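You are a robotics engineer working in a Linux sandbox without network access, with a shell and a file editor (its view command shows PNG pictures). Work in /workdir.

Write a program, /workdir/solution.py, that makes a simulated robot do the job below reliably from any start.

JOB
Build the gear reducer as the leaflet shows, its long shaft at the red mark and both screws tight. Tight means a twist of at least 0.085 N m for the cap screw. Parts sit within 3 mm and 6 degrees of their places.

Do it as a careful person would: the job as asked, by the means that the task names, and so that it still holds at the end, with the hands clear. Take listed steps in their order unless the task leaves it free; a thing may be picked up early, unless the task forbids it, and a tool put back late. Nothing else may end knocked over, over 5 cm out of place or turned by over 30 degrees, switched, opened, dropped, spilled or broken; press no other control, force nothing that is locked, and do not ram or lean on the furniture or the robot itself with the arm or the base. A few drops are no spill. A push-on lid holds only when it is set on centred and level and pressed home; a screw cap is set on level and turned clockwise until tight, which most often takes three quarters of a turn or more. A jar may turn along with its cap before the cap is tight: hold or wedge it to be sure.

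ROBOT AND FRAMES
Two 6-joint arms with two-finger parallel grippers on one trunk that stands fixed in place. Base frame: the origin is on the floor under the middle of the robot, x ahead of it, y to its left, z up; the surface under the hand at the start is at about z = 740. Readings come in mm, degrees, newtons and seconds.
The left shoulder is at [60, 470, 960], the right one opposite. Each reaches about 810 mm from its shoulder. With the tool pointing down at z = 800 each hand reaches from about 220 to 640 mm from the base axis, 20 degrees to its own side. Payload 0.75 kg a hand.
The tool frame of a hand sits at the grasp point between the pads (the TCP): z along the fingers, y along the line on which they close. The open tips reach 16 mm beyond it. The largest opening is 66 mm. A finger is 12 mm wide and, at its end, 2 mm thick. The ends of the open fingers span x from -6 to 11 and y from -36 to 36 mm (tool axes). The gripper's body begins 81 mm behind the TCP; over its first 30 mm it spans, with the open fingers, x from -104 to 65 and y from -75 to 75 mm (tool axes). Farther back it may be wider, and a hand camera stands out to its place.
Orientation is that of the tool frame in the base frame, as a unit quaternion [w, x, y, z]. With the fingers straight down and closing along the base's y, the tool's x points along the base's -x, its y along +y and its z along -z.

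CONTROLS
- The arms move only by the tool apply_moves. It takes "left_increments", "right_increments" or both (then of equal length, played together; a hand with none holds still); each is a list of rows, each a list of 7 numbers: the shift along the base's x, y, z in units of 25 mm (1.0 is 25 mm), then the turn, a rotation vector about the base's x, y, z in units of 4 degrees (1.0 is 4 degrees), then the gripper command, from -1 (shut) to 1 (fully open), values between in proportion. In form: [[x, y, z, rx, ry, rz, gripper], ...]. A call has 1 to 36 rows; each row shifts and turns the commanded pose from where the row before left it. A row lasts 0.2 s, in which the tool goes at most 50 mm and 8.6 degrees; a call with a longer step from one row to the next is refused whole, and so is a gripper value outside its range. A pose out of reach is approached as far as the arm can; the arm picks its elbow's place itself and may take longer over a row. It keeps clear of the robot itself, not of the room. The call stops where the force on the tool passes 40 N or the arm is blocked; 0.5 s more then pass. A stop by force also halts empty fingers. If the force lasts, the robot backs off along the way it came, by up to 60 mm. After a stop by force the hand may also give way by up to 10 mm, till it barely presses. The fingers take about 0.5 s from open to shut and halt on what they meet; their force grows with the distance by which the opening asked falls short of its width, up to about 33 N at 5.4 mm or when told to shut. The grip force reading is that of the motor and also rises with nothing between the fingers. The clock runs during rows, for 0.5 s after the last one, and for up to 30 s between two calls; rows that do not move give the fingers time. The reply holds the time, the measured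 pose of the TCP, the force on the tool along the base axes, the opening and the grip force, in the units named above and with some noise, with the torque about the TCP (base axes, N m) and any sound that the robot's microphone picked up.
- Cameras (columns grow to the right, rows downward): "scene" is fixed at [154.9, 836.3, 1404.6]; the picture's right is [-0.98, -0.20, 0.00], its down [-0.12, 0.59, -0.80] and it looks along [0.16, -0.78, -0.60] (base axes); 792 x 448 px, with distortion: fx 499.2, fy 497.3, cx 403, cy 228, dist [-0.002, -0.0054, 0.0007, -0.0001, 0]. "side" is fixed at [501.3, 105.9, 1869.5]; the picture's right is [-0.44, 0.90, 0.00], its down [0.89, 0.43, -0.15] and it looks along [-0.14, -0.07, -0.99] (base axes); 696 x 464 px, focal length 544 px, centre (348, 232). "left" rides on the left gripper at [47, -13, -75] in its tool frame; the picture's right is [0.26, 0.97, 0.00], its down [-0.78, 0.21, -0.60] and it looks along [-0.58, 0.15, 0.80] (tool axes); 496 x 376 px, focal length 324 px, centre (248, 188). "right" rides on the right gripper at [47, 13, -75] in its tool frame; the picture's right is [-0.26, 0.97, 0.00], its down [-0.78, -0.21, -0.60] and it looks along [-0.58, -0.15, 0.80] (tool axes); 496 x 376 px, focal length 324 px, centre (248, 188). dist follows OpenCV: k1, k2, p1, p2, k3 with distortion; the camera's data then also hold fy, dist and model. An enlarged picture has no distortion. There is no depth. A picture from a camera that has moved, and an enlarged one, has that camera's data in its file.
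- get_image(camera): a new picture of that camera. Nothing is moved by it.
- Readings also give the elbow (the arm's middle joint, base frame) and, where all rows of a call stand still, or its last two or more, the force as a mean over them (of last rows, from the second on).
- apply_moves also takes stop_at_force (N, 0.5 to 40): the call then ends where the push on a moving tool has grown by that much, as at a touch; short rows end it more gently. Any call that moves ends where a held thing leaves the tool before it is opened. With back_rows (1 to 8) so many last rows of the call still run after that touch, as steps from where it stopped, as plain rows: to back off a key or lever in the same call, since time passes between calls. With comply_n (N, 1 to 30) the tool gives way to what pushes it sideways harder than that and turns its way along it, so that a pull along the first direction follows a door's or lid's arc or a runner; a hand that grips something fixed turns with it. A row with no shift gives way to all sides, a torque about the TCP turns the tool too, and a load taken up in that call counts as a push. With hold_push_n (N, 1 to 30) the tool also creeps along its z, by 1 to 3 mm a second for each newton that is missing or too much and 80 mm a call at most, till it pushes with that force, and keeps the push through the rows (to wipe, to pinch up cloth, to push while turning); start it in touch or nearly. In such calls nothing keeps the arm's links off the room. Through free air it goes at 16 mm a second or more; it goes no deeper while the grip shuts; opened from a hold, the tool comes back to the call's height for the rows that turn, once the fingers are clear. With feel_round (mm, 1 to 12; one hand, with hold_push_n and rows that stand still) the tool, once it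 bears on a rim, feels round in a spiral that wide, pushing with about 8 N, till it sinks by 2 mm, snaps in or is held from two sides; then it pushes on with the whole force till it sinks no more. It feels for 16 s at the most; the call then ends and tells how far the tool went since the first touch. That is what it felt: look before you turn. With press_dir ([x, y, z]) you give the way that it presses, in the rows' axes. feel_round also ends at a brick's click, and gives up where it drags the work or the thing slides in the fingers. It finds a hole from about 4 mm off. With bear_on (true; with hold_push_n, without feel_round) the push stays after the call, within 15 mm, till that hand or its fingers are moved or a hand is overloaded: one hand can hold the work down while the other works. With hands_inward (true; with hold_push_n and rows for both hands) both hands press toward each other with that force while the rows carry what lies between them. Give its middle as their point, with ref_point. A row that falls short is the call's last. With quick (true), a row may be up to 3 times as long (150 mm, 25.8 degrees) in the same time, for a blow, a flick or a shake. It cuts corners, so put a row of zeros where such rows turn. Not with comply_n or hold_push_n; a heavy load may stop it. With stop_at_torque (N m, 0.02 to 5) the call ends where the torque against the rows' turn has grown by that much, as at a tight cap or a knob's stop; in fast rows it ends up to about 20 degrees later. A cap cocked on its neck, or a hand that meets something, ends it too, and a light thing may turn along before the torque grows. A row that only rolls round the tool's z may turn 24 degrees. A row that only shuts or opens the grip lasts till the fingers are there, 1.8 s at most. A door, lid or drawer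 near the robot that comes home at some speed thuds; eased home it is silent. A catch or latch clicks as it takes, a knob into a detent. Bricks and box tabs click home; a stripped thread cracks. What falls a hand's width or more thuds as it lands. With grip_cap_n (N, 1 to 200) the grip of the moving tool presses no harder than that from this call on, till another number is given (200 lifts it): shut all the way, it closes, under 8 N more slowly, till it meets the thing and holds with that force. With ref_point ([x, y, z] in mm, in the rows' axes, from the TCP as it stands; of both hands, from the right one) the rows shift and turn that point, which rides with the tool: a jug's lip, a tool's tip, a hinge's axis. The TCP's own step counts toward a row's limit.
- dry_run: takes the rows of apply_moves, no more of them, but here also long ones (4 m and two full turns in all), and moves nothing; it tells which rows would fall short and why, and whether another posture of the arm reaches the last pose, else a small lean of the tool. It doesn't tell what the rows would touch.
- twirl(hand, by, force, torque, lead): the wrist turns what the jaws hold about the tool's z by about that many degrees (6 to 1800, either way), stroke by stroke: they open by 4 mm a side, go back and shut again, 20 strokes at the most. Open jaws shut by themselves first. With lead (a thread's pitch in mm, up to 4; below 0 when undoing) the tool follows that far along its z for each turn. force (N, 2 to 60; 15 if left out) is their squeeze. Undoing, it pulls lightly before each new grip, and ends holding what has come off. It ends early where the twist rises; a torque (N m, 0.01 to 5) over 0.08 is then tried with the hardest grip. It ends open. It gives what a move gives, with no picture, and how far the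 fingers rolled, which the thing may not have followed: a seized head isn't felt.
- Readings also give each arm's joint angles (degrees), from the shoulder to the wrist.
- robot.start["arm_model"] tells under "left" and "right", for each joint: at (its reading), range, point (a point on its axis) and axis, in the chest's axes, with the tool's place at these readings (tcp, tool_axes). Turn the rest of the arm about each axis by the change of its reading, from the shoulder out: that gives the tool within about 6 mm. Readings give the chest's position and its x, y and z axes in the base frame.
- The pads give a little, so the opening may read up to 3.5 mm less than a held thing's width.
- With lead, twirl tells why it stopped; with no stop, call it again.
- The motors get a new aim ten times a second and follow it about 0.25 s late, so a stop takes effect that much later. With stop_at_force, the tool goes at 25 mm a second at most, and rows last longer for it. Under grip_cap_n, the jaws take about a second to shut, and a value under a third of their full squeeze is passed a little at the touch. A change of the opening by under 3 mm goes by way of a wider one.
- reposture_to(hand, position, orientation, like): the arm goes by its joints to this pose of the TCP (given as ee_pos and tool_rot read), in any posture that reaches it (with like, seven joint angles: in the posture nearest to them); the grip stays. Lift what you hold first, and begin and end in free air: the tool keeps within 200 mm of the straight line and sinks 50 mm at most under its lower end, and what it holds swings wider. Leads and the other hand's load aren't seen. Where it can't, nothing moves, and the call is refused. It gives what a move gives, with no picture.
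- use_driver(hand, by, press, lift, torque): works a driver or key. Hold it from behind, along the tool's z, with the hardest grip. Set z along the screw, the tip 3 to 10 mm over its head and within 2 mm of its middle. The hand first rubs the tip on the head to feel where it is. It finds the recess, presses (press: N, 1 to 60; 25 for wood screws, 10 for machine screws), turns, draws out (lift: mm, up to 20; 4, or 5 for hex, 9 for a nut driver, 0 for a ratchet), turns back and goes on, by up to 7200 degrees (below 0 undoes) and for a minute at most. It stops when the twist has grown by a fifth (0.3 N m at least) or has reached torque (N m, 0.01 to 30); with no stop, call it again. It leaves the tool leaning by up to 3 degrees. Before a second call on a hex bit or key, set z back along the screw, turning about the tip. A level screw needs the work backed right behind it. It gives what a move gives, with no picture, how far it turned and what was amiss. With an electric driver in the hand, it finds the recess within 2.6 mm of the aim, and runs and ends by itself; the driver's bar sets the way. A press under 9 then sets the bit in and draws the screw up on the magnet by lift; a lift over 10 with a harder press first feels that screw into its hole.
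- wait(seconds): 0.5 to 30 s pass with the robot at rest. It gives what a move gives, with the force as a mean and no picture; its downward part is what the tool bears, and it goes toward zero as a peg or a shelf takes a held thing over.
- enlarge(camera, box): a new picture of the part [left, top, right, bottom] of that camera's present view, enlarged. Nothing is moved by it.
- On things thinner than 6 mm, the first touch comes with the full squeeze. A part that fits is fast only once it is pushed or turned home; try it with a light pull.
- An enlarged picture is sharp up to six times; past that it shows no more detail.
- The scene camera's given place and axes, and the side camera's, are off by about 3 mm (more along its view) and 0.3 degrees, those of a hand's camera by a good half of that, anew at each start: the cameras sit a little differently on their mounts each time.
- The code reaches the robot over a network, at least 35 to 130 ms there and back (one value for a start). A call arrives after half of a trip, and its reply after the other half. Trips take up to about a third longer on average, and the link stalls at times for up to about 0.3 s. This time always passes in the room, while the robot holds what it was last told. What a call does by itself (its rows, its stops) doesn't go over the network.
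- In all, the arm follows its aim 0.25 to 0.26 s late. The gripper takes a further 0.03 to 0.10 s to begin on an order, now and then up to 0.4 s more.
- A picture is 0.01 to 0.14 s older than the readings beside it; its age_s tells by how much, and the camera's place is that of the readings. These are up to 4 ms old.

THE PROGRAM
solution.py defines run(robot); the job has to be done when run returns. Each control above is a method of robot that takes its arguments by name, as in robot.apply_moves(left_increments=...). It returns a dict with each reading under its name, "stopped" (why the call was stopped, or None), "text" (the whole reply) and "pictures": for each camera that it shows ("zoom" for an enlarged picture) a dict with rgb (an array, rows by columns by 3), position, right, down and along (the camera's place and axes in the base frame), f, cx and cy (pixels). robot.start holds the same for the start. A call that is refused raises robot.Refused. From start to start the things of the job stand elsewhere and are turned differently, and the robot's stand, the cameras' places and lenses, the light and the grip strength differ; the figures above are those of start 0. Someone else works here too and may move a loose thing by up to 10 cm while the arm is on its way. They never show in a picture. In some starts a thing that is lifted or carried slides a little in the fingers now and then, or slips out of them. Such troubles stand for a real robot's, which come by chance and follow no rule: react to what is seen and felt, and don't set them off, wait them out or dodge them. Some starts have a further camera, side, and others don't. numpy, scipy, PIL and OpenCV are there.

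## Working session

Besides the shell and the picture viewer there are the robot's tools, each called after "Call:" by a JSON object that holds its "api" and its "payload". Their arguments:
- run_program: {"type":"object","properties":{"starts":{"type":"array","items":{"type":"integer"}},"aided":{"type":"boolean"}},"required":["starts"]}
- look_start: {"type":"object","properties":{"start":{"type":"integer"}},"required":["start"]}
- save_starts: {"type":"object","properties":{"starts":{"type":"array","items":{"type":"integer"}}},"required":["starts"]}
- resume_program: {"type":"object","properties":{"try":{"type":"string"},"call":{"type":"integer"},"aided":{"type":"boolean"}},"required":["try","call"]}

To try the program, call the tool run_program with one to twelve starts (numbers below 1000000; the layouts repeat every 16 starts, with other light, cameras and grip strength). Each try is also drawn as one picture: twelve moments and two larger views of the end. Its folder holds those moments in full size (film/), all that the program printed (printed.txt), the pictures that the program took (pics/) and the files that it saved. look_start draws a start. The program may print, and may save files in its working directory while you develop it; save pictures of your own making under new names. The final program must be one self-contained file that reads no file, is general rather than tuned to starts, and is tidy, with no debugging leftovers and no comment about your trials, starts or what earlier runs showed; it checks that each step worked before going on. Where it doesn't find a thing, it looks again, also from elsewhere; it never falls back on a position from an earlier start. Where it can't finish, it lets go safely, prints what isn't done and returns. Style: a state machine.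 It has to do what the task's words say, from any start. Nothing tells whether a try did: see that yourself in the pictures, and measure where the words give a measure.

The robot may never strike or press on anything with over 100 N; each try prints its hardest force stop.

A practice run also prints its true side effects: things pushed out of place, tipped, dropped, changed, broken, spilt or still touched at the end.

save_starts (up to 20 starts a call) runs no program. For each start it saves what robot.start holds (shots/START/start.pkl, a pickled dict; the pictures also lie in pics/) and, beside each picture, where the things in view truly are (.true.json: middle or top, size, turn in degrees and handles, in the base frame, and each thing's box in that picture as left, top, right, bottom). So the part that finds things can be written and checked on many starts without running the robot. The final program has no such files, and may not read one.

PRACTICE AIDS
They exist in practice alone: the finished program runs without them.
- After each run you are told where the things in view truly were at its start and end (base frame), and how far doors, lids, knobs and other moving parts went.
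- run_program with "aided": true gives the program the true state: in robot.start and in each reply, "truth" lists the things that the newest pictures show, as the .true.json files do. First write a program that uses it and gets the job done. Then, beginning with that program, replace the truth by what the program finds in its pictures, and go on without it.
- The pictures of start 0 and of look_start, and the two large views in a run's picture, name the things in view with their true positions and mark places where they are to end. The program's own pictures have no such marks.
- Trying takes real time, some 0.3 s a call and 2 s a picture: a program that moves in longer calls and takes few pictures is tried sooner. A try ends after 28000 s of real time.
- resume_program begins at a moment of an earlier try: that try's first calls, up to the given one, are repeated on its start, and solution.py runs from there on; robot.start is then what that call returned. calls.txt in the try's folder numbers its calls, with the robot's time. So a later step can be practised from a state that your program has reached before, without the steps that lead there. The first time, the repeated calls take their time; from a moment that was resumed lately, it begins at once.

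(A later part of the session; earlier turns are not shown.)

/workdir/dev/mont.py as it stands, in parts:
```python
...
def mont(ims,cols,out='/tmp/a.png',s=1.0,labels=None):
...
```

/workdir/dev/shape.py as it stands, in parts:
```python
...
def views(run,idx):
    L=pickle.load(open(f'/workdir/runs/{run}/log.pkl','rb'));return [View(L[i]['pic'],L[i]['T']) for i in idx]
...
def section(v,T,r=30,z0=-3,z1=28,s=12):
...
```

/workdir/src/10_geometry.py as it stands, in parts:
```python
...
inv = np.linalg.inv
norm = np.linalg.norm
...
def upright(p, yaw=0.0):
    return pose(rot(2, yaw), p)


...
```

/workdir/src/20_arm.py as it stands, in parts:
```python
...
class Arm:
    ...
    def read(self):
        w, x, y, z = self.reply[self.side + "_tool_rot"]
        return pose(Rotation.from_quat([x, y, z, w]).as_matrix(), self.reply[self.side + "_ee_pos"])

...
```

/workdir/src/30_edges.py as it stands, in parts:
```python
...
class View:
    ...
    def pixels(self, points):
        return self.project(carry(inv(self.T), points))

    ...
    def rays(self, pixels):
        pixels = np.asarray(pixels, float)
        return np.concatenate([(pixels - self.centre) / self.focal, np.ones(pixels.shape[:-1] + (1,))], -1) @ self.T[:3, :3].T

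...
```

```bash
cd /workdir; cat src/10_geometry.py src/20_arm.py src/30_edges.py
```

```text
import cv2
import numpy as np
from scipy.spatial import ConvexHull
from scipy.spatial.transform import Rotation

inv = np.linalg.inv
norm = np.linalg.norm


class Setback(Exception):
    """A step did not work out; the state machine decides what to do about it."""


# ---------------------------------------------------------------- geometry (mm, degrees, 4 x 4 poses)

def pose(R=None, p=(0, 0, 0)):
    R = np.eye(3) if R is None else np.asarray(R)
    T = np.zeros(np.broadcast_shapes(R.shape[:-2], np.shape(p)[:-1]) + (4, 4))
    T[..., :3, :3], T[..., :3, 3], T[..., 3, 3] = R, p, 1
    return T


def rot(axis, degrees):
    """Rotation matrices about x (0), y (1) or z (2)."""
    a = np.radians(degrees)
    i, j = (axis + 1) % 3, (axis + 2) % 3
    R = np.zeros(np.shape(a) + (3, 3))
    R[..., axis, axis] = 1
    R[..., i, i] = R[..., j, j] = np.cos(a)
    R[..., j, i], R[..., i, j] = np.sin(a), -np.sin(a)
    return R


def shift(x=0.0, y=0.0, z=0.0):
    return pose(p=(x, y, z))


def spin(degrees):
    return pose(rot(2, degrees))


def upright(p, yaw=0.0):
    return pose(rot(2, yaw), p)


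def from_twist(x):
    return pose(Rotation.from_rotvec(x[:3], degrees=True).as_matrix(), x[3:6])


def turn_of(R):
    return Rotation.from_matrix(R[..., :3, :3]).as_rotvec(degrees=True)


def to_twist(T):
    return np.concatenate([turn_of(T), T[..., :3, 3]], -1)


def carry(T, points):
    return np.asarray(points, float) @ np.swapaxes(T[..., :3, :3], -1, -2) + T[..., None, :3, 3]


def yaw_of(T):
    return np.degrees(np.arctan2(T[..., 1, 0] - T[..., 0, 1], T[..., 0, 0] + T[..., 1, 1]))


def tilt_of(T):
    return np.degrees(np.arccos(np.clip(T[..., 2, 2], -1, 1)))


def wrap(angle, period=360.0):
    return (angle + period / 2) % period - period / 2


def unit(degrees):
    a = np.radians(degrees)
    return np.stack([np.cos(a), np.sin(a)], -1)


def between(A, B, share):
    """The pose that lies this share of the way from A to B."""
    R = Rotation.from_rotvec(turn_of(B @ inv(A)) * share, degrees=True).as_matrix()
    return pose(R @ A[:3, :3], A[:3, 3] + (B[:3, 3] - A[:3, 3]) * share)


class Solid:
    """A convex body, kept as its corners and its bounding planes."""

    def __init__(self, corners):
        self.corners = np.asarray(corners, float)
        self.planes = np.unique(ConvexHull(self.corners).equations.round(5), axis=0)

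    def depth(self, points):
        """About the distance of the points from the body; negative inside."""
        return (points @ self.planes[:, :3].T + self.planes[:, 3]).max(-1)

    def hides(self, points, eye, margin):
        """Which points the body, grown by the margin, hides from the eye."""
        start = points @ self.planes[:, :3].T + self.planes[:, 3] - margin
        slope = (eye - points) @ self.planes[:, :3].T
        slope[np.abs(slope) < 1e-9] = 1e-9
        t = -start / slope
        enter = np.where(slope < 0, t, 0).max(1)
        leave = np.where(slope > 0, t, 1).min(1)
        return enter < leave


def prism(outline, z0, z1):
    return Solid([[x, y, z] for x, y in outline for z in (z0, z1)])


def cylinder(radius, z0, z1, x=0.0, y=0.0):
    return prism(radius * unit(np.arange(0, 360, 18)) + [x, y], z0, z1)


def rectangle(x0, x1, y0, y1):
    return np.array([[x0, y0], [x1, y0], [x1, y1], [x0, y1]], float)


def block(x0, x1, y0, y1, z0, z1):
    return prism(rectangle(x0, x1, y0, y1), z0, z1)


# ---------------------------------------------------------------- the arms

MAX_OPENING = 66.0
JOINT_FRICTION = np.array([0.17, 0.75, 0.35, 0.17, 0.22, 0.2])  # how far each joint trails its command
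JOINT_LEVER = np.array([9.0, 9.0, 6.0, 3.5, 3.5, 1.0])  # mm at the tool for a degree at the joint


class Arm:
    """One arm: kinematics, calibration and motion. Poses are true poses unless they are called read."""

    def __init__(self, robot, side):
        self.robot, self.side = robot, side
        start = robot.start
        model = start["arm_model"][side]
        points = np.array(model["point"]) + start["chest position"]
        tool = pose(Rotation.from_matrix(np.transpose(model["tool_axes"])).as_matrix(),
                    np.add(model["tcp"], start["chest position"]))
        self.shoulder = points[1]
        self.upper, self.fore = norm(points[3] - points[1]), norm(points[5] - points[3])
        self.hand = norm(tool[:3, 3] - points[5])
        self.bend = np.degrees(np.arccos((points[3, 2] - points[1, 2]) / self.upper)) - model["at"][1]
        self.reply = start
        self.mount = inv(self.read()) @ camera_pose(start["pictures"][side])
        self.joint_error, self.mount_error = np.zeros(6), np.zeros(6)
        self.command = self.read()
        self.sag = np.zeros(6)
        self.grip = MAX_OPENING

    def forward(self, q):
        q = np.asarray(q, float)
        waist = rot(2, q[..., 0])
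        fore = waist @ rot(1, q[..., 1] + q[..., 2])
        R = fore @ rot(2, q[..., 3]) @ rot(1, q[..., 4]) @ rot(2, q[..., 5])
        upper = (waist @ rot(1, q[..., 1] + self.bend))[..., 2]
        return pose(R, self.shoulder + self.upper * upper + self.fore * fore[..., 2] + self.hand * R[..., 2])

    def inverse(self, T):
        """Joint angles, elbow up; a pose that is too far gives the stretched arm."""
        wrist = T[..., :3, 3] - self.hand * T[..., :3, 2] - self.shoulder
        reach = np.minimum(norm(wrist, axis=-1), self.upper + self.fore - 1e-6)
        waist = np.degrees(np.arctan2(wrist[..., 1], wrist[..., 0]))
        line = np.degrees(np.arctan2(norm(wrist[..., :2], axis=-1), wrist[..., 2]))
        rise, fall = (np.degrees(np.arccos(np.clip((a * a + reach ** 2 - b * b) / (2 * a * reach), -1, 1)))
                      for a, b in ((self.upper, self.fore), (self.fore, self.upper)))
        W = np.swapaxes(rot(2, waist) @ rot(1, line + fall), -1, -2) @ T[..., :3, :3]
        return np.stack([waist, line - rise - self.bend, rise + fall + self.bend,
                         np.degrees(np.arctan2(W[..., 1, 2], W[..., 0, 2])), tilt_of(W),
                         np.degrees(np.arctan2(W[..., 2, 1], -W[..., 2, 0]))], -1)

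    def joints(self, T):
        """The joint readings at which the tool truly has this pose."""
        return self.inverse(T) - self.joint_error

    def ease(self, T):
        """Degrees to spare at the tightest joint; negative out of reach."""
        q = self.joints(T)
        low, high = [-120, -60, 22, -80, 12, -172], [120, 67, 150, 80, 123, 172]
        return np.minimum(q - low, high - q).min(-1)

    def read(self):
        w, x, y, z = self.reply[self.side + "_tool_rot"]
        return pose(Rotation.from_quat([x, y, z, w]).as_matrix(), self.reply[self.side + "_ee_pos"])

    def true(self, read):
        return self.forward(self.inverse(read) + self.joint_error)

    def tool(self):
        return self.true(self.read())

    def lens(self):
        """The camera's pose in the tool frame."""
        return self.mount @ from_twist(self.mount_error)

    def opening(self):
        return self.reply[self.side + "_opening"]

    def force(self):
        return np.array(self.reply[self.side + "_wrist_force"])

    def send(self, commands, **options):
        """Plays read poses as rows; returns why the robot stopped, or None."""
        for first in range(0, len(commands), 36):
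            rows = []
            for T in commands[first:first + 36]:
                step = np.r_[(T[:3, 3] - self.command[:3, 3]) / 25, turn_of(T @ inv(self.command)) / 4]
                rows.append(step.tolist() + [2 * self.grip / MAX_OPENING - 1])
                self.command = T
            self.reply = self.robot.apply_moves(**{self.side + "_increments": rows}, **options)
            if self.reply["stopped"]:
                self.command = self.read()
                return self.reply["stopped"]
        return None

    def follow(self, path, speed=40.0, turn=7.0, **options):
        """Moves along joint readings (rows of six), starting and ending gently, and allows for joint friction."""
        here = self.inverse(self.read())
        path = np.vstack([here, path])
        steps = np.diff(path, axis=0)
        heading = np.zeros(6)
        lags = [self.inverse(self.command) - here]
        for step in steps:
            heading = np.where(np.abs(step) * JOINT_LEVER > 0.2, np.sign(step), heading)
            lags.append(self.sag + JOINT_FRICTION * heading)
        aims = path + lags
        fine = np.vstack([np.linspace(a, b, 12, endpoint=False) for a, b in zip(aims, aims[1:])] + [aims[-1]])
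        poses = self.forward(fine)
        rows = np.maximum(norm(np.diff(poses[:, :3, 3], axis=0), axis=1) / speed,
                          norm(turn_of(poses[1:] @ inv(poses[:-1])), axis=1) / turn)
        progress = np.r_[0, np.cumsum(rows + 1e-6)]
        count = int(progress[-1]) + 1
        while True:
            pace = np.minimum(np.minimum(np.arange(1, count + 1), np.arange(count, 0, -1)) * 0.35, 1)
            if pace.sum() >= progress[-1] and count >= 2:
                break
            count += 1
        marks = np.cumsum(pace) / pace.sum() * progress[-1]
        commands = self.forward(np.stack([np.interp(marks, progress, column) for column in fine.T], 1))
        stopped = self.send(commands, **options)
        if not stopped and not options:
            there = self.inverse(self.read())
            moved = (there - path[-2]) * heading > 0.1
            lag = aims[-1] - there - JOINT_FRICTION * heading
            self.sag = np.clip(np.where(moved, lag, self.sag + 0.5 * (lag - self.sag) * np.abs(heading)), -4, 4)
        return stopped

    def line(self, T, speed=20.0, **options):
        """Moves straight to the pose."""
        here = self.tool()
        count = 1 + int(max(norm(T[:3, 3] - here[:3, 3]) / 15, norm(turn_of(T @ inv(here))) / 10))
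        return self.follow(self.joints(np.array([between(here, T, (k + 1) / count) for k in range(count)])),
                           speed, **options)

    def set_grip(self, opening, **options):
        self.grip = float(np.clip(opening, 0, MAX_OPENING))
        return self.send([self.command] * 2, **options)


def camera_pose(picture):
    axes = np.transpose([picture["right"], picture["down"], picture["along"]])
    return pose(Rotation.from_matrix(axes).as_matrix(), picture["position"])


# ---------------------------------------------------------------- fitting edge models to pictures
# An edge sample is a row of twelve numbers: point, tangent, outward direction, and the change of colour
# that is expected on going outward (zeros for any change).

ANY, LIGHTER, DARKER = np.zeros(3), np.full(3, 0.577), np.full(3, -0.577)
OFF_RED, OFF_GREEN = np.array([-0.82, 0.41, 0.41]), np.array([0.75, -0.65, -0.1])
OFF_BLUE, OFF_YELLOW = np.array([0.5, 0.3, -0.8]), np.array([-0.55, -0.25, 0.8])


def samples(points, tangents, outward, change):
    return np.hstack(np.broadcast_arrays(np.asarray(points, float), tangents, outward, change))


def segment(a, b, outward, change, count):
    a, b = np.asarray(a, float), np.asarray(b, float)
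    share = (np.arange(count)[:, None] + 1) / (count + 1)
    return samples(a + (b - a) * share, (b - a) / norm(b - a), outward, change)


def circle(radius, z, change, count=32, x=0.0, y=0.0):
    out = np.c_[unit(np.arange(count) * 360 / count), np.zeros(count)]
    return samples(radius * out + [x, y, z], np.cross([0, 0, 1], out), out, change)


def flanks(eye, radius, z0, z1, change, count=8, x=0.0, y=0.0):
    """The two straight outlines of a cylinder."""
    toward = eye[:2] - [x, y]
    heading = np.degrees(np.arctan2(toward[1], toward[0]))
    spread = np.degrees(np.arccos(min(radius / max(norm(toward), 1e-6), 1)))
    return np.vstack([segment([*(radius * out + [x, y]), z0], [*(radius * out + [x, y]), z1], [*out, 0], change, count)
                      for out in unit([heading - spread, heading + spread])])


def contour(eye, outline, z0, z1, change, step=5.0, hole=False):
    """The outline of an upright prism or hole: its foot where the wall faces the eye, elsewhere its top."""
    side = np.roll(outline, -1, axis=0) - outline
    length = norm(side, axis=1)
    counts = np.ceil(length / step).astype(int)
    index = np.repeat(np.arange(len(outline)), counts)
    share = (np.arange(len(index)) - np.repeat(np.cumsum(counts) - counts, counts) + 1) / (counts[index] + 1)
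    points, along = outline[index] + side[index] * share[:, None], (side / length[:, None])[index]
    out = along[:, ::-1] * ([-1, 1] if hole else [1, -1])
    z = np.where(((eye[:2] - points) * out).sum(1) > 0, z0, z1)
    return samples(np.c_[points, z], np.c_[along, 0 * z], np.c_[out, 0 * z], change)


def cylinder_outline(eye, radius, z0, z1, change, count=32):
    return contour(eye, radius / np.cos(np.pi / count) * unit(np.arange(count) * 360 / count), z0, z1, change, 99)


def hexagon(across_flats):
    return across_flats / np.sqrt(3) * unit(np.arange(0, 360, 60))


class View:
    """A picture with its camera's pose."""

    def __init__(self, picture, T):
        self.T = T
        self.rgb = picture["rgb"]
        self.focal, self.centre = picture["f"], np.array([picture["cx"], picture["cy"]]) - 0.5
        self.size = np.array(self.rgb.shape[1::-1])
        self.smooth = cv2.GaussianBlur(self.rgb.astype(np.float32), (0, 0), 0.7)

    def project(self, points):
        """Pixels of points given in the camera's frame."""
        return points[..., :2] / np.maximum(points[..., 2:], 1e-3) * self.focal + self.centre

    def pixels(self, points):
        return self.project(carry(inv(self.T), points))

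    def inside(self, pixels, border=3):
        return ((pixels > border) & (pixels < self.size - 1 - border)).all(-1)

    def rays(self, pixels):
        pixels = np.asarray(pixels, float)
        return np.concatenate([(pixels - self.centre) / self.focal, np.ones(pixels.shape[:-1] + (1,))], -1) @ self.T[:3, :3].T

    def on_level(self, pixels, z):
        rays = self.rays(pixels)
        return self.T[:3, 3] + rays * (z - self.T[2, 3]) / np.minimum(rays[..., 2:], -1e-6)

    def colours(self, pixels):
        pixels = pixels.astype(np.float32)
        return cv2.remap(self.smooth, pixels[..., 0], pixels[..., 1], cv2.INTER_LINEAR, borderMode=cv2.BORDER_REPLICATE)

    def normals(self, T, edges):
        """Pixels and outward pixel directions of the edges of a model whose pose in the camera's frame is T."""
        pixels = self.project(carry(T, edges[:, :3]))
        along, out = (self.project(carry(T, edges[:, :3] + 0.05 * edges[:, k:k + 3])) - pixels for k in (3, 6))
        normal = along[..., ::-1] * [-1, 1] / (norm(along, axis=-1, keepdims=True) + 1e-12)
        return pixels, normal * np.where((normal * out).sum(-1, keepdims=True) < 0, -1, 1)

    def search(self, T, edges, reach):
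        """Looks across each edge, up to reach pixels; returns the pixels found, the normals and the contrasts."""
        pixels, normal = self.normals(T, edges)
        offsets = np.arange(-np.ceil(reach) - 1.5, np.ceil(reach) + 1.6, 0.5)
        across = pixels[:, None] + normal[:, None] * offsets[:, None]
        along = (normal[:, ::-1] * [1, -1])[:, None]
        profile = sum(self.colours(across + along * k) for k in (-1, 0, 1)) / 3
        strength, offsets = contrast(profile[:, 3:] - profile[:, :-3], edges[:, None, 9:]), offsets[2:-1] - 0.25
        left, middle, right = strength[:, :-2], strength[:, 1:-1], strength[:, 2:]
        peaks = np.where((middle >= left) & (middle >= right), np.sqrt(np.maximum(middle, 0)), 0)
        best = np.arange(len(edges)), np.argmax(peaks * np.exp(-0.5 * (offsets[1:-1] / reach) ** 2), 1)
        fraction = 0.5 * (left - right)[best] / np.minimum((left - 2 * middle + right)[best], -1e-6)
        offset = offsets[1:-1][best[1]] + 0.5 * np.clip(fraction, -1, 1)
        return pixels + normal * offset[:, None], normal, peaks[best] ** 2


def contrast(step, change):
    return np.where(change.any(-1), (step * change).sum(-1), norm(step, axis=-1) * 0.8)
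```

```bash
cd /workdir; cat dev/shape.py dev/mont.py dev/test_geom.py; cat /tmp/s1.py
```

```text
import sys,pickle; sys.path.insert(0,'/workdir/dev')
for f in ('10_geometry','20_arm','30_edges'): exec(open(f'/workdir/src/{f}.py').read())
from scipy.optimize import least_squares
from mont import mont
np.set_printoptions(suppress=True,precision=2,linewidth=170)
def draw(v,T,E,s=1.5,im=None,col=(255,0,255)):
    if im is None: im=cv2.resize(v.rgb,None,fx=s,fy=s,interpolation=cv2.INTER_CUBIC)
    for u in (v.project(carry(T,E[:,:3]))+.5)*s-.5:
        if abs(u).max()<1e4: cv2.circle(im,tuple(np.round(u*8).astype(int)),9,col,-1,cv2.LINE_AA,3)
    return im
def visible(E,eye,solids):
    ok=np.ones(len(E),bool)
    for s in solids: ok&=~s.hides(E[:,:3],eye,-.35)
    return ok
def shapefit(V,T0,model,p,fixed=(),yaws=(0,),reaches=(6,4,3,2,2),shift_range=60):
    Ts=[]
    for v in V:
        best=[]
        for y in yaws:
            T=inv(v.T)@T0@spin(y);E,S=model(p,inv(T)[:3,3]);E=E[visible(E,inv(T)[:3,3],S)]
            u,n=v.normals(T,E);D=np.stack(np.meshgrid(*[np.arange(-shift_range,shift_range+1,2)]*2),-1).reshape(-1,1,2)
            s=np.sqrt(np.clip(contrast(v.colours(u+D+2.5*n)-v.colours(u+D-2.5*n),E[:,9:]),0,60)).mean(1);j=s.argmax()
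            best.append((s[j],shift(*(D[j,0]/v.focal*T[2,3]),0)@T))
        Ts.append(max(best,key=lambda b:b[0])[1])
    keys=[k for k in p if k not in fixed];T00=list(Ts);x=np.r_[[p[k] for k in keys],np.zeros(6*len(V))];p0=x[:len(keys)].copy()
    for it,reach in enumerate((reaches[0],)*2+tuple(reaches)):
        M=[]
        for v,T in zip(V,Ts):
            eye=inv(T)[:3,3];E,S=model(p,eye);m,n,c=v.search(T,E,reach);M.append((m,n,visible(E,eye,S)&(c>4)&v.inside(m),eye))
        def f(x):
            q={**p,**dict(zip(keys,x))};o=[(x[:len(keys)]-p0)*(30 if it<2 else .3)]
            for i,(v,T,(m,n,ok,eye)) in enumerate(zip(V,T00,M)):
                y=x[len(keys)+6*i:][:6];E=model(q,eye,False)[0]
                o+=[((v.project(carry(T@from_twist(y),E[ok,:3]))-m[ok])*n[ok]).sum(1),y*[2,2,.05,.1,.1,.3]]
            return np.concatenate(o)
        r=least_squares(f,x,loss='cauchy',f_scale=reach/4,max_nfev=8);x=r.x
        p={**p,**dict(zip(keys,x))};Ts=[T@from_twist(x[len(keys)+6*i:][:6]) for i,T in enumerate(T00)]
    print({k:round(float(x),2) for k,x in p.items()},'med',np.median(abs(r.fun)).round(2))
    for v,T in zip(V,Ts): print('   ',to_twist(inv(T0)@v.T@T))
    ims=[]
    for v,T in zip(V,Ts):
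        E,S=model(p,inv(T)[:3,3]);ims.append(draw(v,T,E[visible(E,inv(T)[:3,3],S)],1.0))
    return p,Ts,ims
def views(run,idx):
    L=pickle.load(open(f'/workdir/runs/{run}/log.pkl','rb'));return [View(L[i]['pic'],L[i]['T']) for i in idx]
def rounded(a,b,r,n=4):
    return np.vstack([np.array([sx*(a-r),sy*(b-r)])+r*unit(k*90+np.linspace(0,90,n+1)) for k,(sx,sy) in enumerate(((1,1),(-1,1),(-1,-1),(1,-1)))])
def section(v,T,r=30,z0=-3,z1=28,s=12):
    eye=inv(T)[:3,3];w=np.array([-eye[1],eye[0],0]);w/=norm(w)
    U,Z=np.meshgrid(np.arange(-r,r,1/s),np.arange(z1,z0,-1/s))
    u=v.project(carry(T,(U[...,None]*w+Z[...,None]*[0,0,1.]).reshape(-1,3))).reshape(U.shape+(2,)).astype(np.float32)
    im=cv2.remap(v.rgb,u[...,0],u[...,1],cv2.INTER_CUBIC);im=(255*(im/255)**.7).astype(np.uint8)
    for z in range(int(np.ceil(z0)),int(z1)):
        y=int((z1-z)*s);cv2.line(im,(0,y),(14 if z%5==0 else 6,y),(255,0,255))
        if z%5==0: cv2.putText(im,str(z),(16,y+4),0,.4,(255,0,255));im[y,::6]=(255,0,255)
    for x in range(-int(r),int(r)):
        X=int((x+r)*s);cv2.line(im,(X,0),(X,14 if x%5==0 else 6),(255,0,255))
        if x%5==0: im[::6,X]=(255,0,255)
    return im
import sys,pickle,cv2,numpy as np
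def mont(ims,cols,out='/tmp/a.png',s=1.0,labels=None):
    H=max(i.shape[0] for i in ims);W=max(i.shape[1] for i in ims)
    rows=(len(ims)+cols-1)//cols
    m=np.zeros((rows*H,cols*W,3),np.uint8)
    for k,i in enumerate(ims):
        i=i.copy()
        if labels: cv2.putText(i,str(labels[k]),(4,18),0,0.6,(0,255,255),2)
        m[k//cols*H:k//cols*H+i.shape[0],k%cols*W:k%cols*W+i.shape[1]]=i
    if s!=1: m=cv2.resize(m,None,fx=s,fy=s,interpolation=cv2.INTER_AREA if s<1 else cv2.INTER_CUBIC)
    cv2.imwrite(out,m[:,:,::-1])
if __name__=='__main__':
    L=pickle.load(open(sys.argv[1],'rb')); idx=list(eval(sys.argv[2]))
    mont([L[i]['pic']['rgb'] for i in idx],int(sys.argv[3]),sys.argv[5] if len(sys.argv)>5 else '/tmp/a.png',float(sys.argv[4]),idx)

import pickle
np.set_printoptions(suppress=True,precision=2,linewidth=170)
LOG=[]
DOWN=np.diag([-1.,1,-1])
def run(robot):
    A={h:Arm(robot,h) for h in('left','right')}
    A['left'].joint_error=np.array([-1.57,-.06,-.1,1.75,-2.89,2.34]);A['right'].joint_error=np.array([-.3,.55,-.91,-.7,1.8,-.18])
    def shot(a,tag,box=None):
        r=robot.get_image(camera=a.side) if box is None else robot.enlarge(camera=a.side,box=[float(b) for b in box])
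        p=list(r['pictures'].values())[0]
        LOG.append(dict(cam=a.side,tag=tag,pic=p,opening=a.opening(),T=a.true(camera_pose(p)@inv(a.mount))@a.lens(),lens=a.lens()))
    def go(a,T):
        r=a.follow([a.joints(T)]);e=to_twist(inv(T)@a.tool())
        r=a.line(T);print(a.side,T[:3,3],a.ease(T).round(),e,to_twist(inv(T)@a.tool())[3:],r or '')
    def zoom(a,X,size,tag):
        q=carry(inv(a.tool()@a.lens()),[X])[0];u=q[:2]/q[2]*324.2+[248,188];w=max(32,size/q[2]*162)
        shot(a,tag,[max(0,u[0]-w*1.32),max(0,u[1]-w),min(496,u[0]+w*1.32),min(376,u[1]+w)])
    def look(h,X,size,tag,dist,tilt,yaw=0,more=()):
        a=A[h];X=np.array(X,float);az=np.degrees(np.arctan2(*(X-a.shoulder)[1::-1]))+yaw
        R=rot(2,az)@rot(1,-tilt)@DOWN;al=np.array([-.5,0.1 if h=='left' else -.1,.86])
        T=pose(R,X-R@(a.mount[:3,3]+al*dist))
        if a.ease(T)<0: print('skip',tag,tilt);return
        go(a,T);zoom(a,X,size,tag)
        for Y,s,t in more: zoom(a,Y,s,t)
    L,Rr=A['left'],A['right']
    go(Rr,pose(DOWN,[300,-330,950]))
    go(L,pose(DOWN,[380,300,960]))
    for tilt,d in((-25,150),(0,160),(25,210)):
        look('left',[331,263,752],75,'blue',d,tilt,45)
    go(L,pose(DOWN,[330,300,900]))
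    for tilt,d in((-25,150),(0,160),(25,210)):
        look('left',[241,300,750],75,'green',d,tilt,20)
    for tilt,d in((-25,150),(0,160),(25,210)):
        look('left',[337,408,746],40,'bearing',d,tilt)
    go(L,pose(DOWN,[330,330,900]))
    for tilt,d,yaw in((30,200,0),(10,220,35),(-25,220,0)):
        look('left',[476,334,800],100,'long',d,tilt,yaw,[([470,275,795],85,'short'),([481,394,795],85,'stepped'),([476,334,830],45,'longtop'),([470,275,818],35,'shorttop')])
    look('left',[440,334,760],200,'rack',260,-10,0)
    go(L,pose(DOWN,[330,200,920]))
    for tilt,d,yaw in((-20,190,0),(15,230,30)):
        look('left',[399,108,756],90,'pocket',d,tilt,yaw,[([401,166,825],40,'post')])
    for tilt,d,yaw in((-25,150,30),(15,200,45)):
        look('left',[290,135,760],90,'bar',d,tilt,yaw)
    for h in('left','right'):
        a=A[h];sg=1 if h=='left' else -1
        go(a,pose(DOWN,[330,300*sg,950]))
        if h=='right':
            for tilt,d in((-25,170),(0,180),(25,220)): look('right',[266,-237,752],100,'large',d,tilt)
            for tilt,d in((-25,150),(0,160),(25,210)): look('right',[424,-252,752],56,'small',d,tilt,-20)
            for tilt,d in((0,160),(35,220)): look('right',[535,-365,752],56,'wheel',d,tilt,-10)
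            go(a,pose(DOWN,[330,-300,950]))
            for tilt,d,yaw in((20,240,-30),(-10,260,0)): look('right',[515,-215,810],190,'driver',d,tilt,yaw,[([510,-170,778],60,'screws')])
            go(a,pose(DOWN,[330,-300,950]))
        go(a,pose(DOWN,[400,520*sg,880]))
        for g in(66,50,35,20,8,0):
            a.set_grip(g);shot(a,'fingers')
        a.set_grip(66)
    pickle.dump(LOG,open('log.pkl','wb'))
exec(open('/workdir/dev/shape.py').read())
ims=[]
def bearing(p,eye,S=True):
    return np.vstack([circle(p['r1'],12,OFF_RED),circle(p['r2'],12,-OFF_RED),circle(p['ro'],12,DARKER),circle(p['r3'],12,LIGHTER),circle(p['r4'],12,DARKER),circle(p['r5'],12,LIGHTER)]),[]
p,Ts,im=shapefit(views('009_start0',[5,6]),upright([343,407,740]),bearing,dict(r1=10.9,r2=6.9,ro=12.5,r3=11.1,r4=6.75,r5=5.6),fixed=['ro'],reaches=(4,3,2,1.5,1.5));ims+=im
V=views('009_start0',[5,6]);ims.append(section(V[1],Ts[1],15,-2,20,16))
def gear(n,off):
  def m(p,eye,S=True):
    R=n;a=np.arange(n)*360/n+p['ph'];d=np.degrees(1/R)
    out=np.stack([(R-2.5)*unit(a-p['w0']*d),R*unit(a-p['w1']*d),(R+p['add'])*unit(a-p['w2']*d),(R+p['add'])*unit(a+p['w2']*d),R*unit(a+p['w1']*d),(R-2.5)*unit(a+p['w0']*d)],1).reshape(-1,2)
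    E=[contour(eye,out,p['t'],p['t'],DARKER,99)[np.arange(6*n)%6!=5],circle(p['hub'],p['h'],DARKER),contour(eye,hexagon(p['af']),p['h'],p['h'],DARKER,3,True)]
    return np.vstack(E),[cylinder(p['hub'],0,p['h'])] if S else []
  return m
p,Ts,im=shapefit(views('009_start0',[35,36]),upright([266,-237,740],5),gear(40,OFF_YELLOW),dict(ph=0,w0=2,w1=1.4,w2=.6,add=2,t=10,hub=14,h=22,af=12.6),fixed=['add'],yaws=np.arange(-2,3),reaches=(3,3,2,2));ims+=im
p,Ts,im=shapefit(views('009_start0',[38,39]),upright([424,-252,740],-36),gear(20,OFF_RED),dict(ph=0,w0=1.7,w1=1.4,w2=.6,add=2,t=10,hub=14,h=22,af=12.6),fixed=['add'],yaws=np.arange(-4,5,2),reaches=(4,3,2,2));ims+=im
def wheel(p,eye,S=True):
    return np.vstack([cylinder_outline(eye,21,p['z0'],p['z1'],OFF_GREEN),circle(p['r'],22,DARKER)]),[]
V=views('009_start0',[40]);p,Ts,im=shapefit(V,upright([535,-365,740],106),wheel,dict(z0=7,z1=21,r=20));ims+=im+[section(V[0],Ts[0],25,-5,30,10)]
mont([(255*(i/255)**.8).astype(np.uint8) for i in ims],3)
```

View /workdir/start0/pics/000_scene.png

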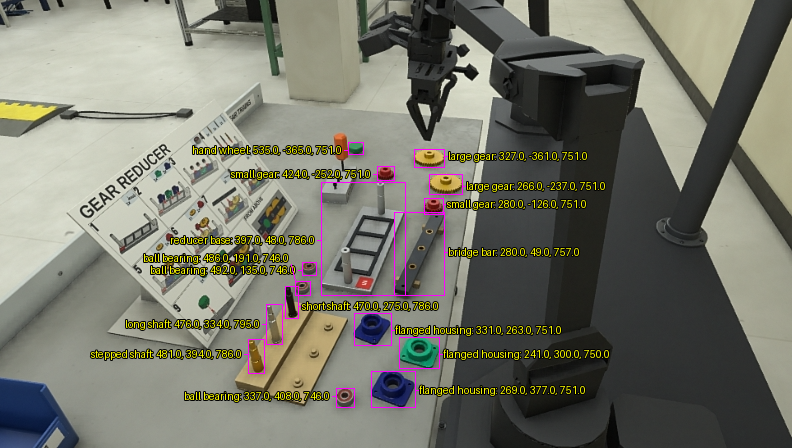

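```bash
cd /workdir; sed -i 's/15,-2,20,16/15,-2,21,16/; s/25,-5,30,10/25,-4,31,10/' /tmp/s1.py; python3 /tmp/s1.py; python3 dev/mont.py runs/009_start0/log.pkl "[7,8,9,12,13,14,17,18,19]" 3 1.0 /tmp/b.png
```

```text
{'r1': 10.67, 'r2': 7.07, 'ro': 12.5, 'r3': 10.87, 'r4': 6.62, 'r5': 5.53} med 0.22
    [-0.02  0.04 -0.01  2.37 -0.83  4.32]
    [-0.14  0.1  -0.12  0.3  -0.09  3.65]
{'ph': 19.96, 'w0': 2.02, 'w1': 1.38, 'w2': 0.56, 'add': 2.0, 't': 10.33, 'hub': 14.04, 'h': 21.64, 'af': 12.7} med 0.07
    [  0.03  -0.14 -20.32  -0.55  -1.97  -0.46]
    [  0.06  -0.14 -20.31  -0.46  -1.19  -0.04]
{'ph': -2.38, 'w0': 2.0, 'w1': 1.51, 'w2': 0.39, 'add': 2.0, 't': 9.82, 'hub': 14.4, 'h': 21.8, 'af': 12.26} med 0.13
    [-0.1  -0.15  2.32  2.21 -1.93  0.17]
    [ 0.06 -0.12  2.3   1.73 -0.91  0.96]
{'z0': 11.57, 'z1': 22.57, 'r': 20.62} med 0.19
    [-0.09  0.33  3.33 -4.49  1.65 -2.73]
```

View /tmp/a.png

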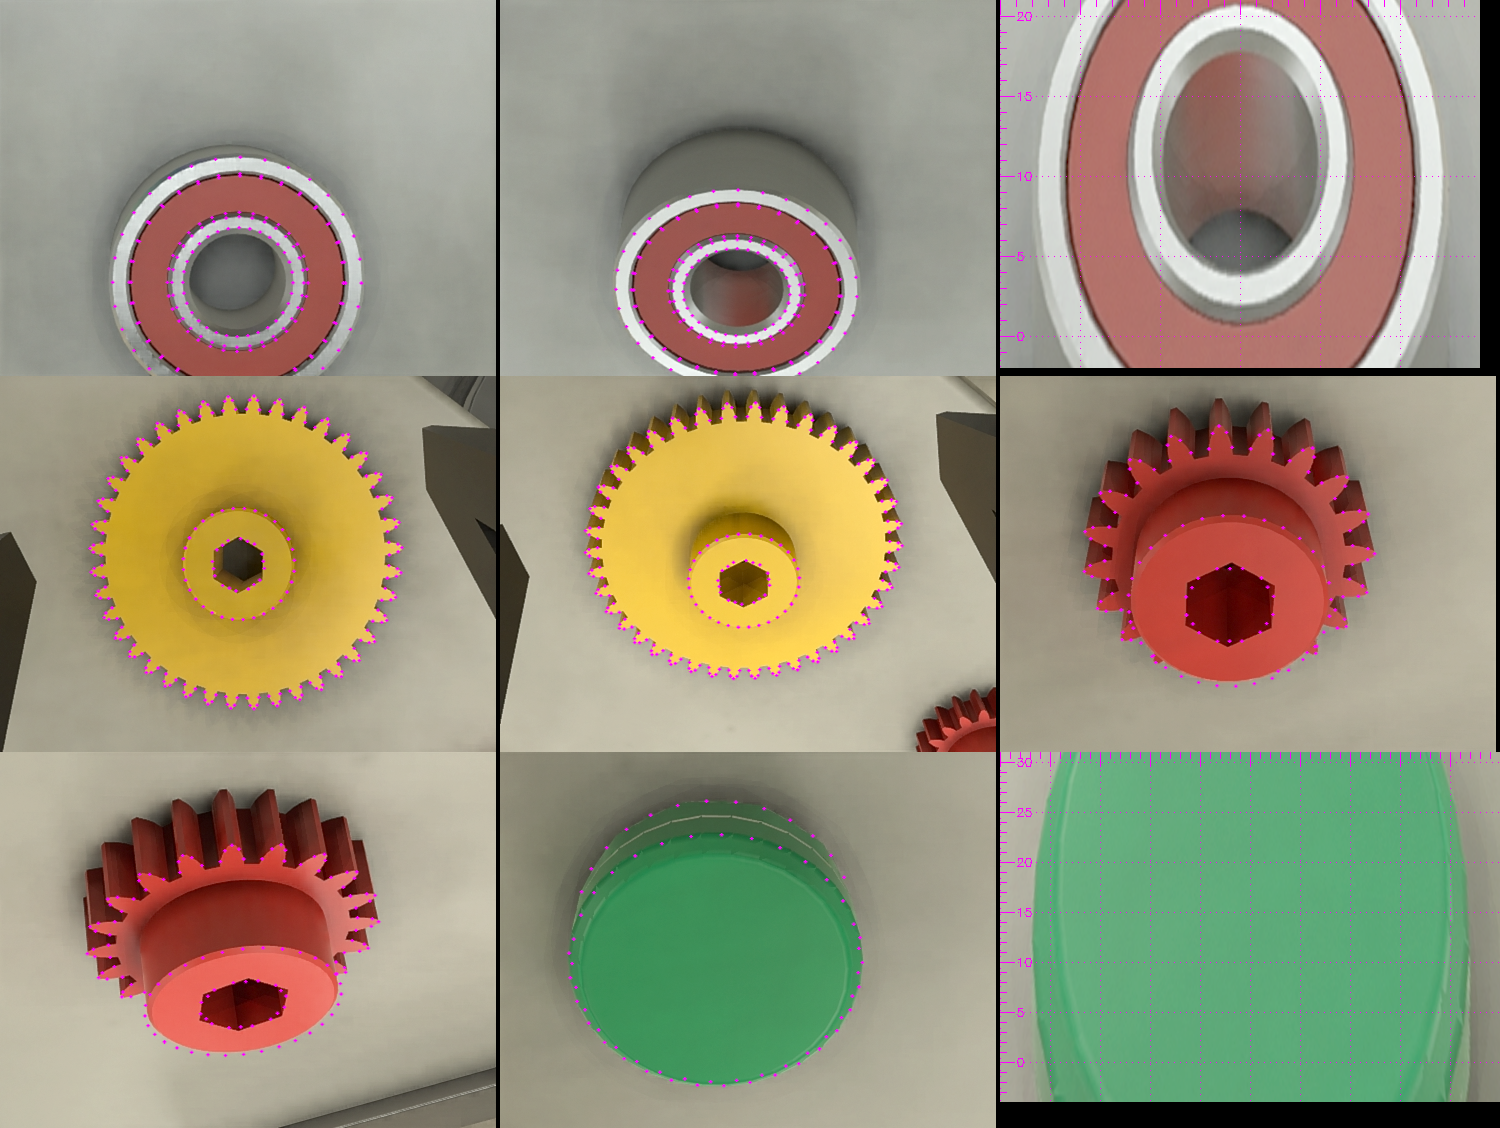

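View /tmp/b.png

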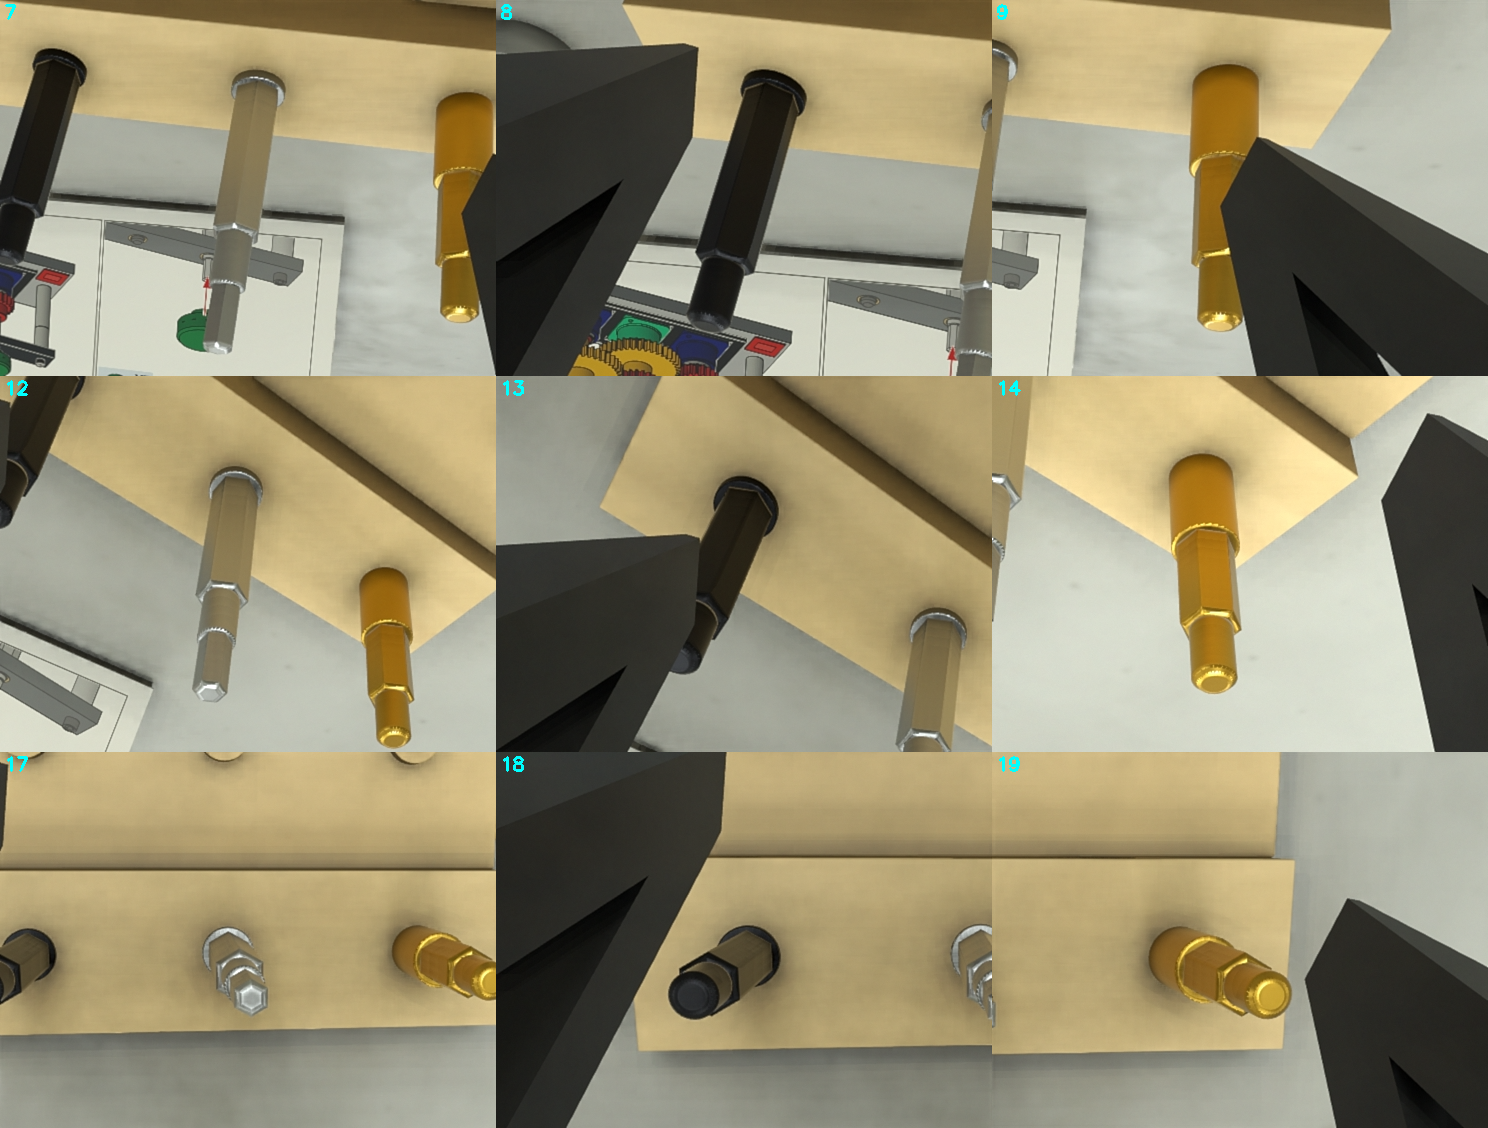

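```bash
cd /workdir; python3 dev/mont.py runs/009_start0/log.pkl "[10,11,22,23,24,26,27,28,41,42,43,44]" 4 0.9 /tmp/a.png;  python3 dev/mont.py runs/009_start0/log.pkl "[29,30,31,32,33,34,45,47,50]" 3 0.8 /tmp/b.png
```

```text
(no output)
```

View /tmp/a.png

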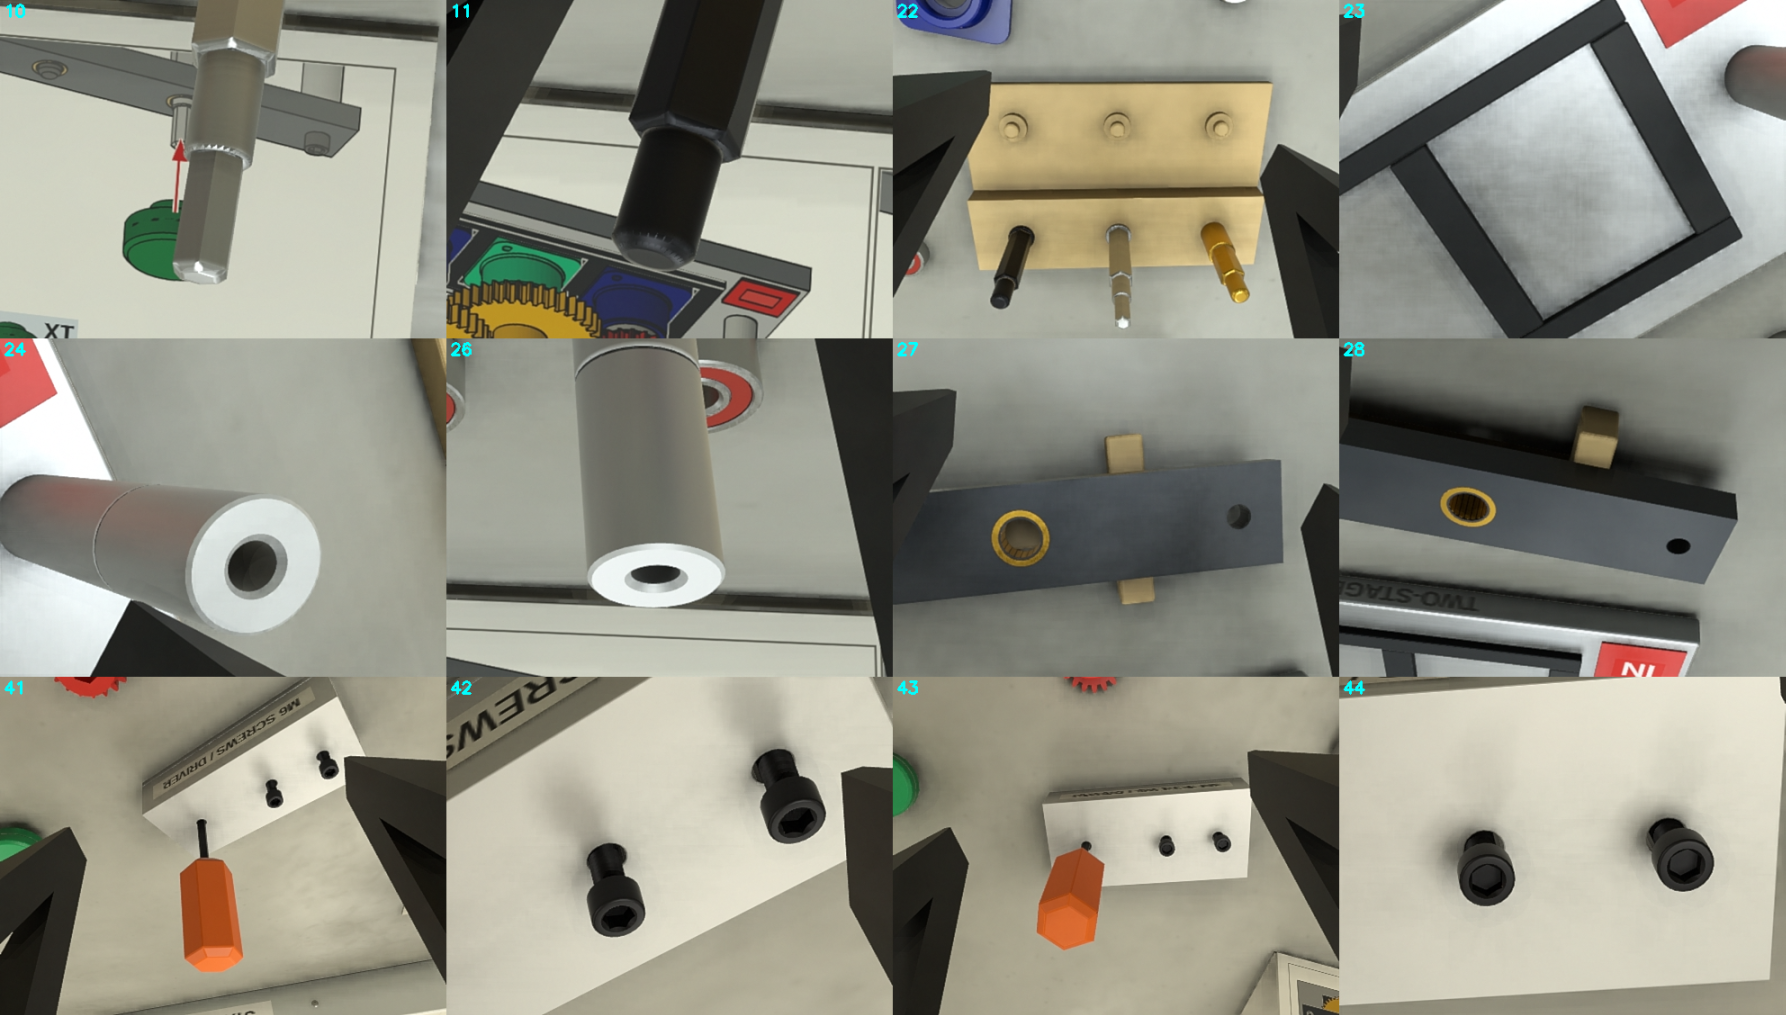

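View /tmp/b.png

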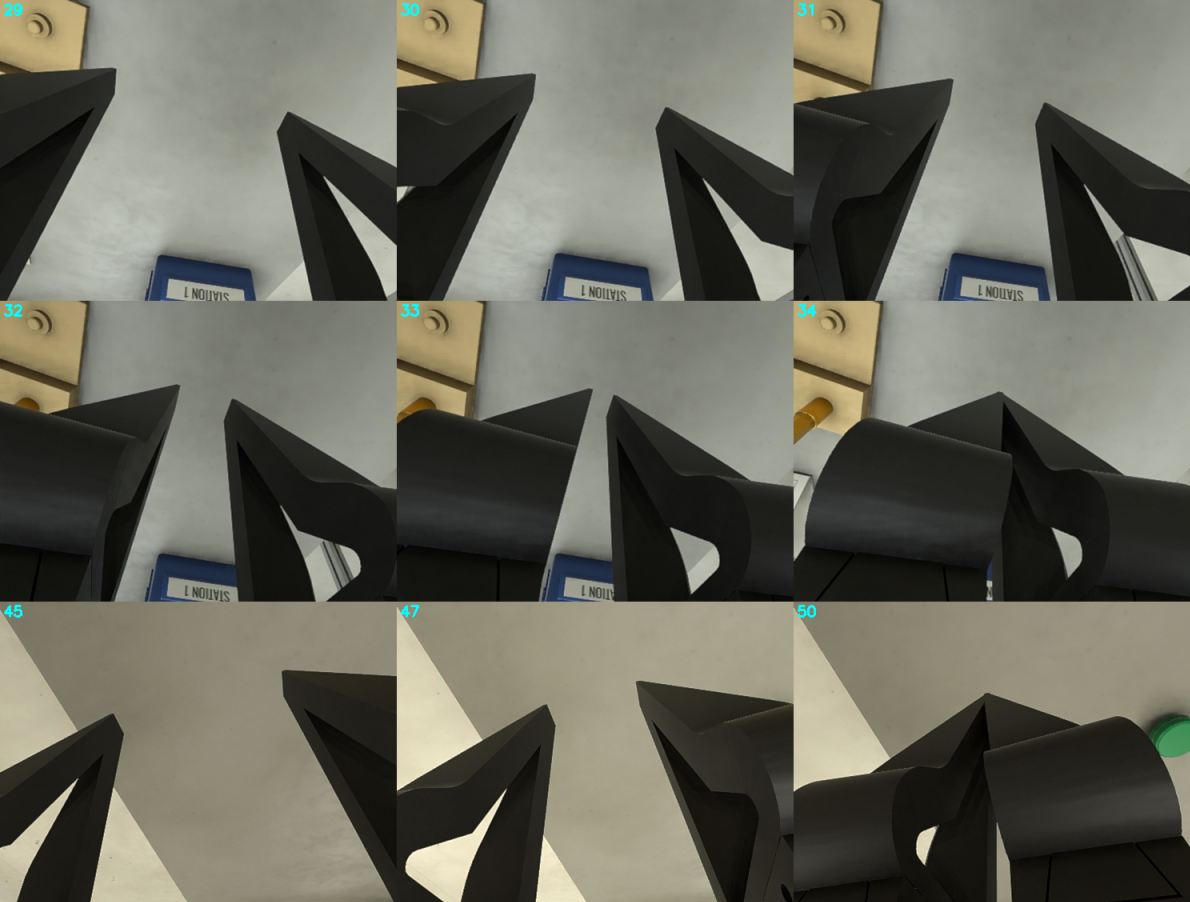

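```bash
cd /workdir; cat > /tmp/s2.py <<'E'
exec(open('/workdir/dev/shape.py').read())
V=views('009_start0',range(7,22))
def tri(obs):
    A=np.zeros((3,3));b=np.zeros(3)
    for v,u in obs:
        d=v.rays(u);d/=norm(d);P=np.eye(3)-np.outer(d,d);A+=P;b+=P@v.T[:3,3]
    X=np.linalg.solve(A,b);return X,[np.round(v.pixels([X])[0]-u,1) for v,u in obs]
I=lambda i:V[i-7]
print('long top',tri([(I(7),[217,347]),(I(12),[210,691-376]),(I(17),[251,997-752])]))
print('step top',tri([(I(9),[1220-992,322]),(I(14),[1214-992,683-376]),(I(19),[1269-992,996-752])]))
print('short top',tri([(I(8),[708-496,322]),(I(18),[691-496,997-752])]))
ims=[]
for i,X,L in ((7,tri([(I(7),[217,347]),(I(12),[210,691-376]),(I(17),[251,997-752])])[0],98),(9,tri([(I(9),[1220-992,322]),(I(14),[1214-992,683-376]),(I(19),[1269-992,996-752])])[0],81),(8,tri([(I(8),[708-496,322]),(I(18),[691-496,997-752])])[0],81)):
    for j in (i,i+5):
        v=I(j);ims.append(section(v,inv(v.T)@upright(X-[0,0,L]),12,6,104,11))
mont(ims,6)
E
python3 /tmp/s2.py
```

```text
long top (array([483.76, 331.04, 842.14]), [array([-0.1, -1.9]), array([-2.1,  2.6]), array([ 1., -2.])])
step top (array([489.67, 391.16, 824.83]), [array([-1.4, -0.6]), array([-1.3, -0.3]), array([ 3. , -0.8])])
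short top (array([478.98, 270.13, 825.29]), [array([-3.1, -0.3]), array([3.4, 0.9])])
```

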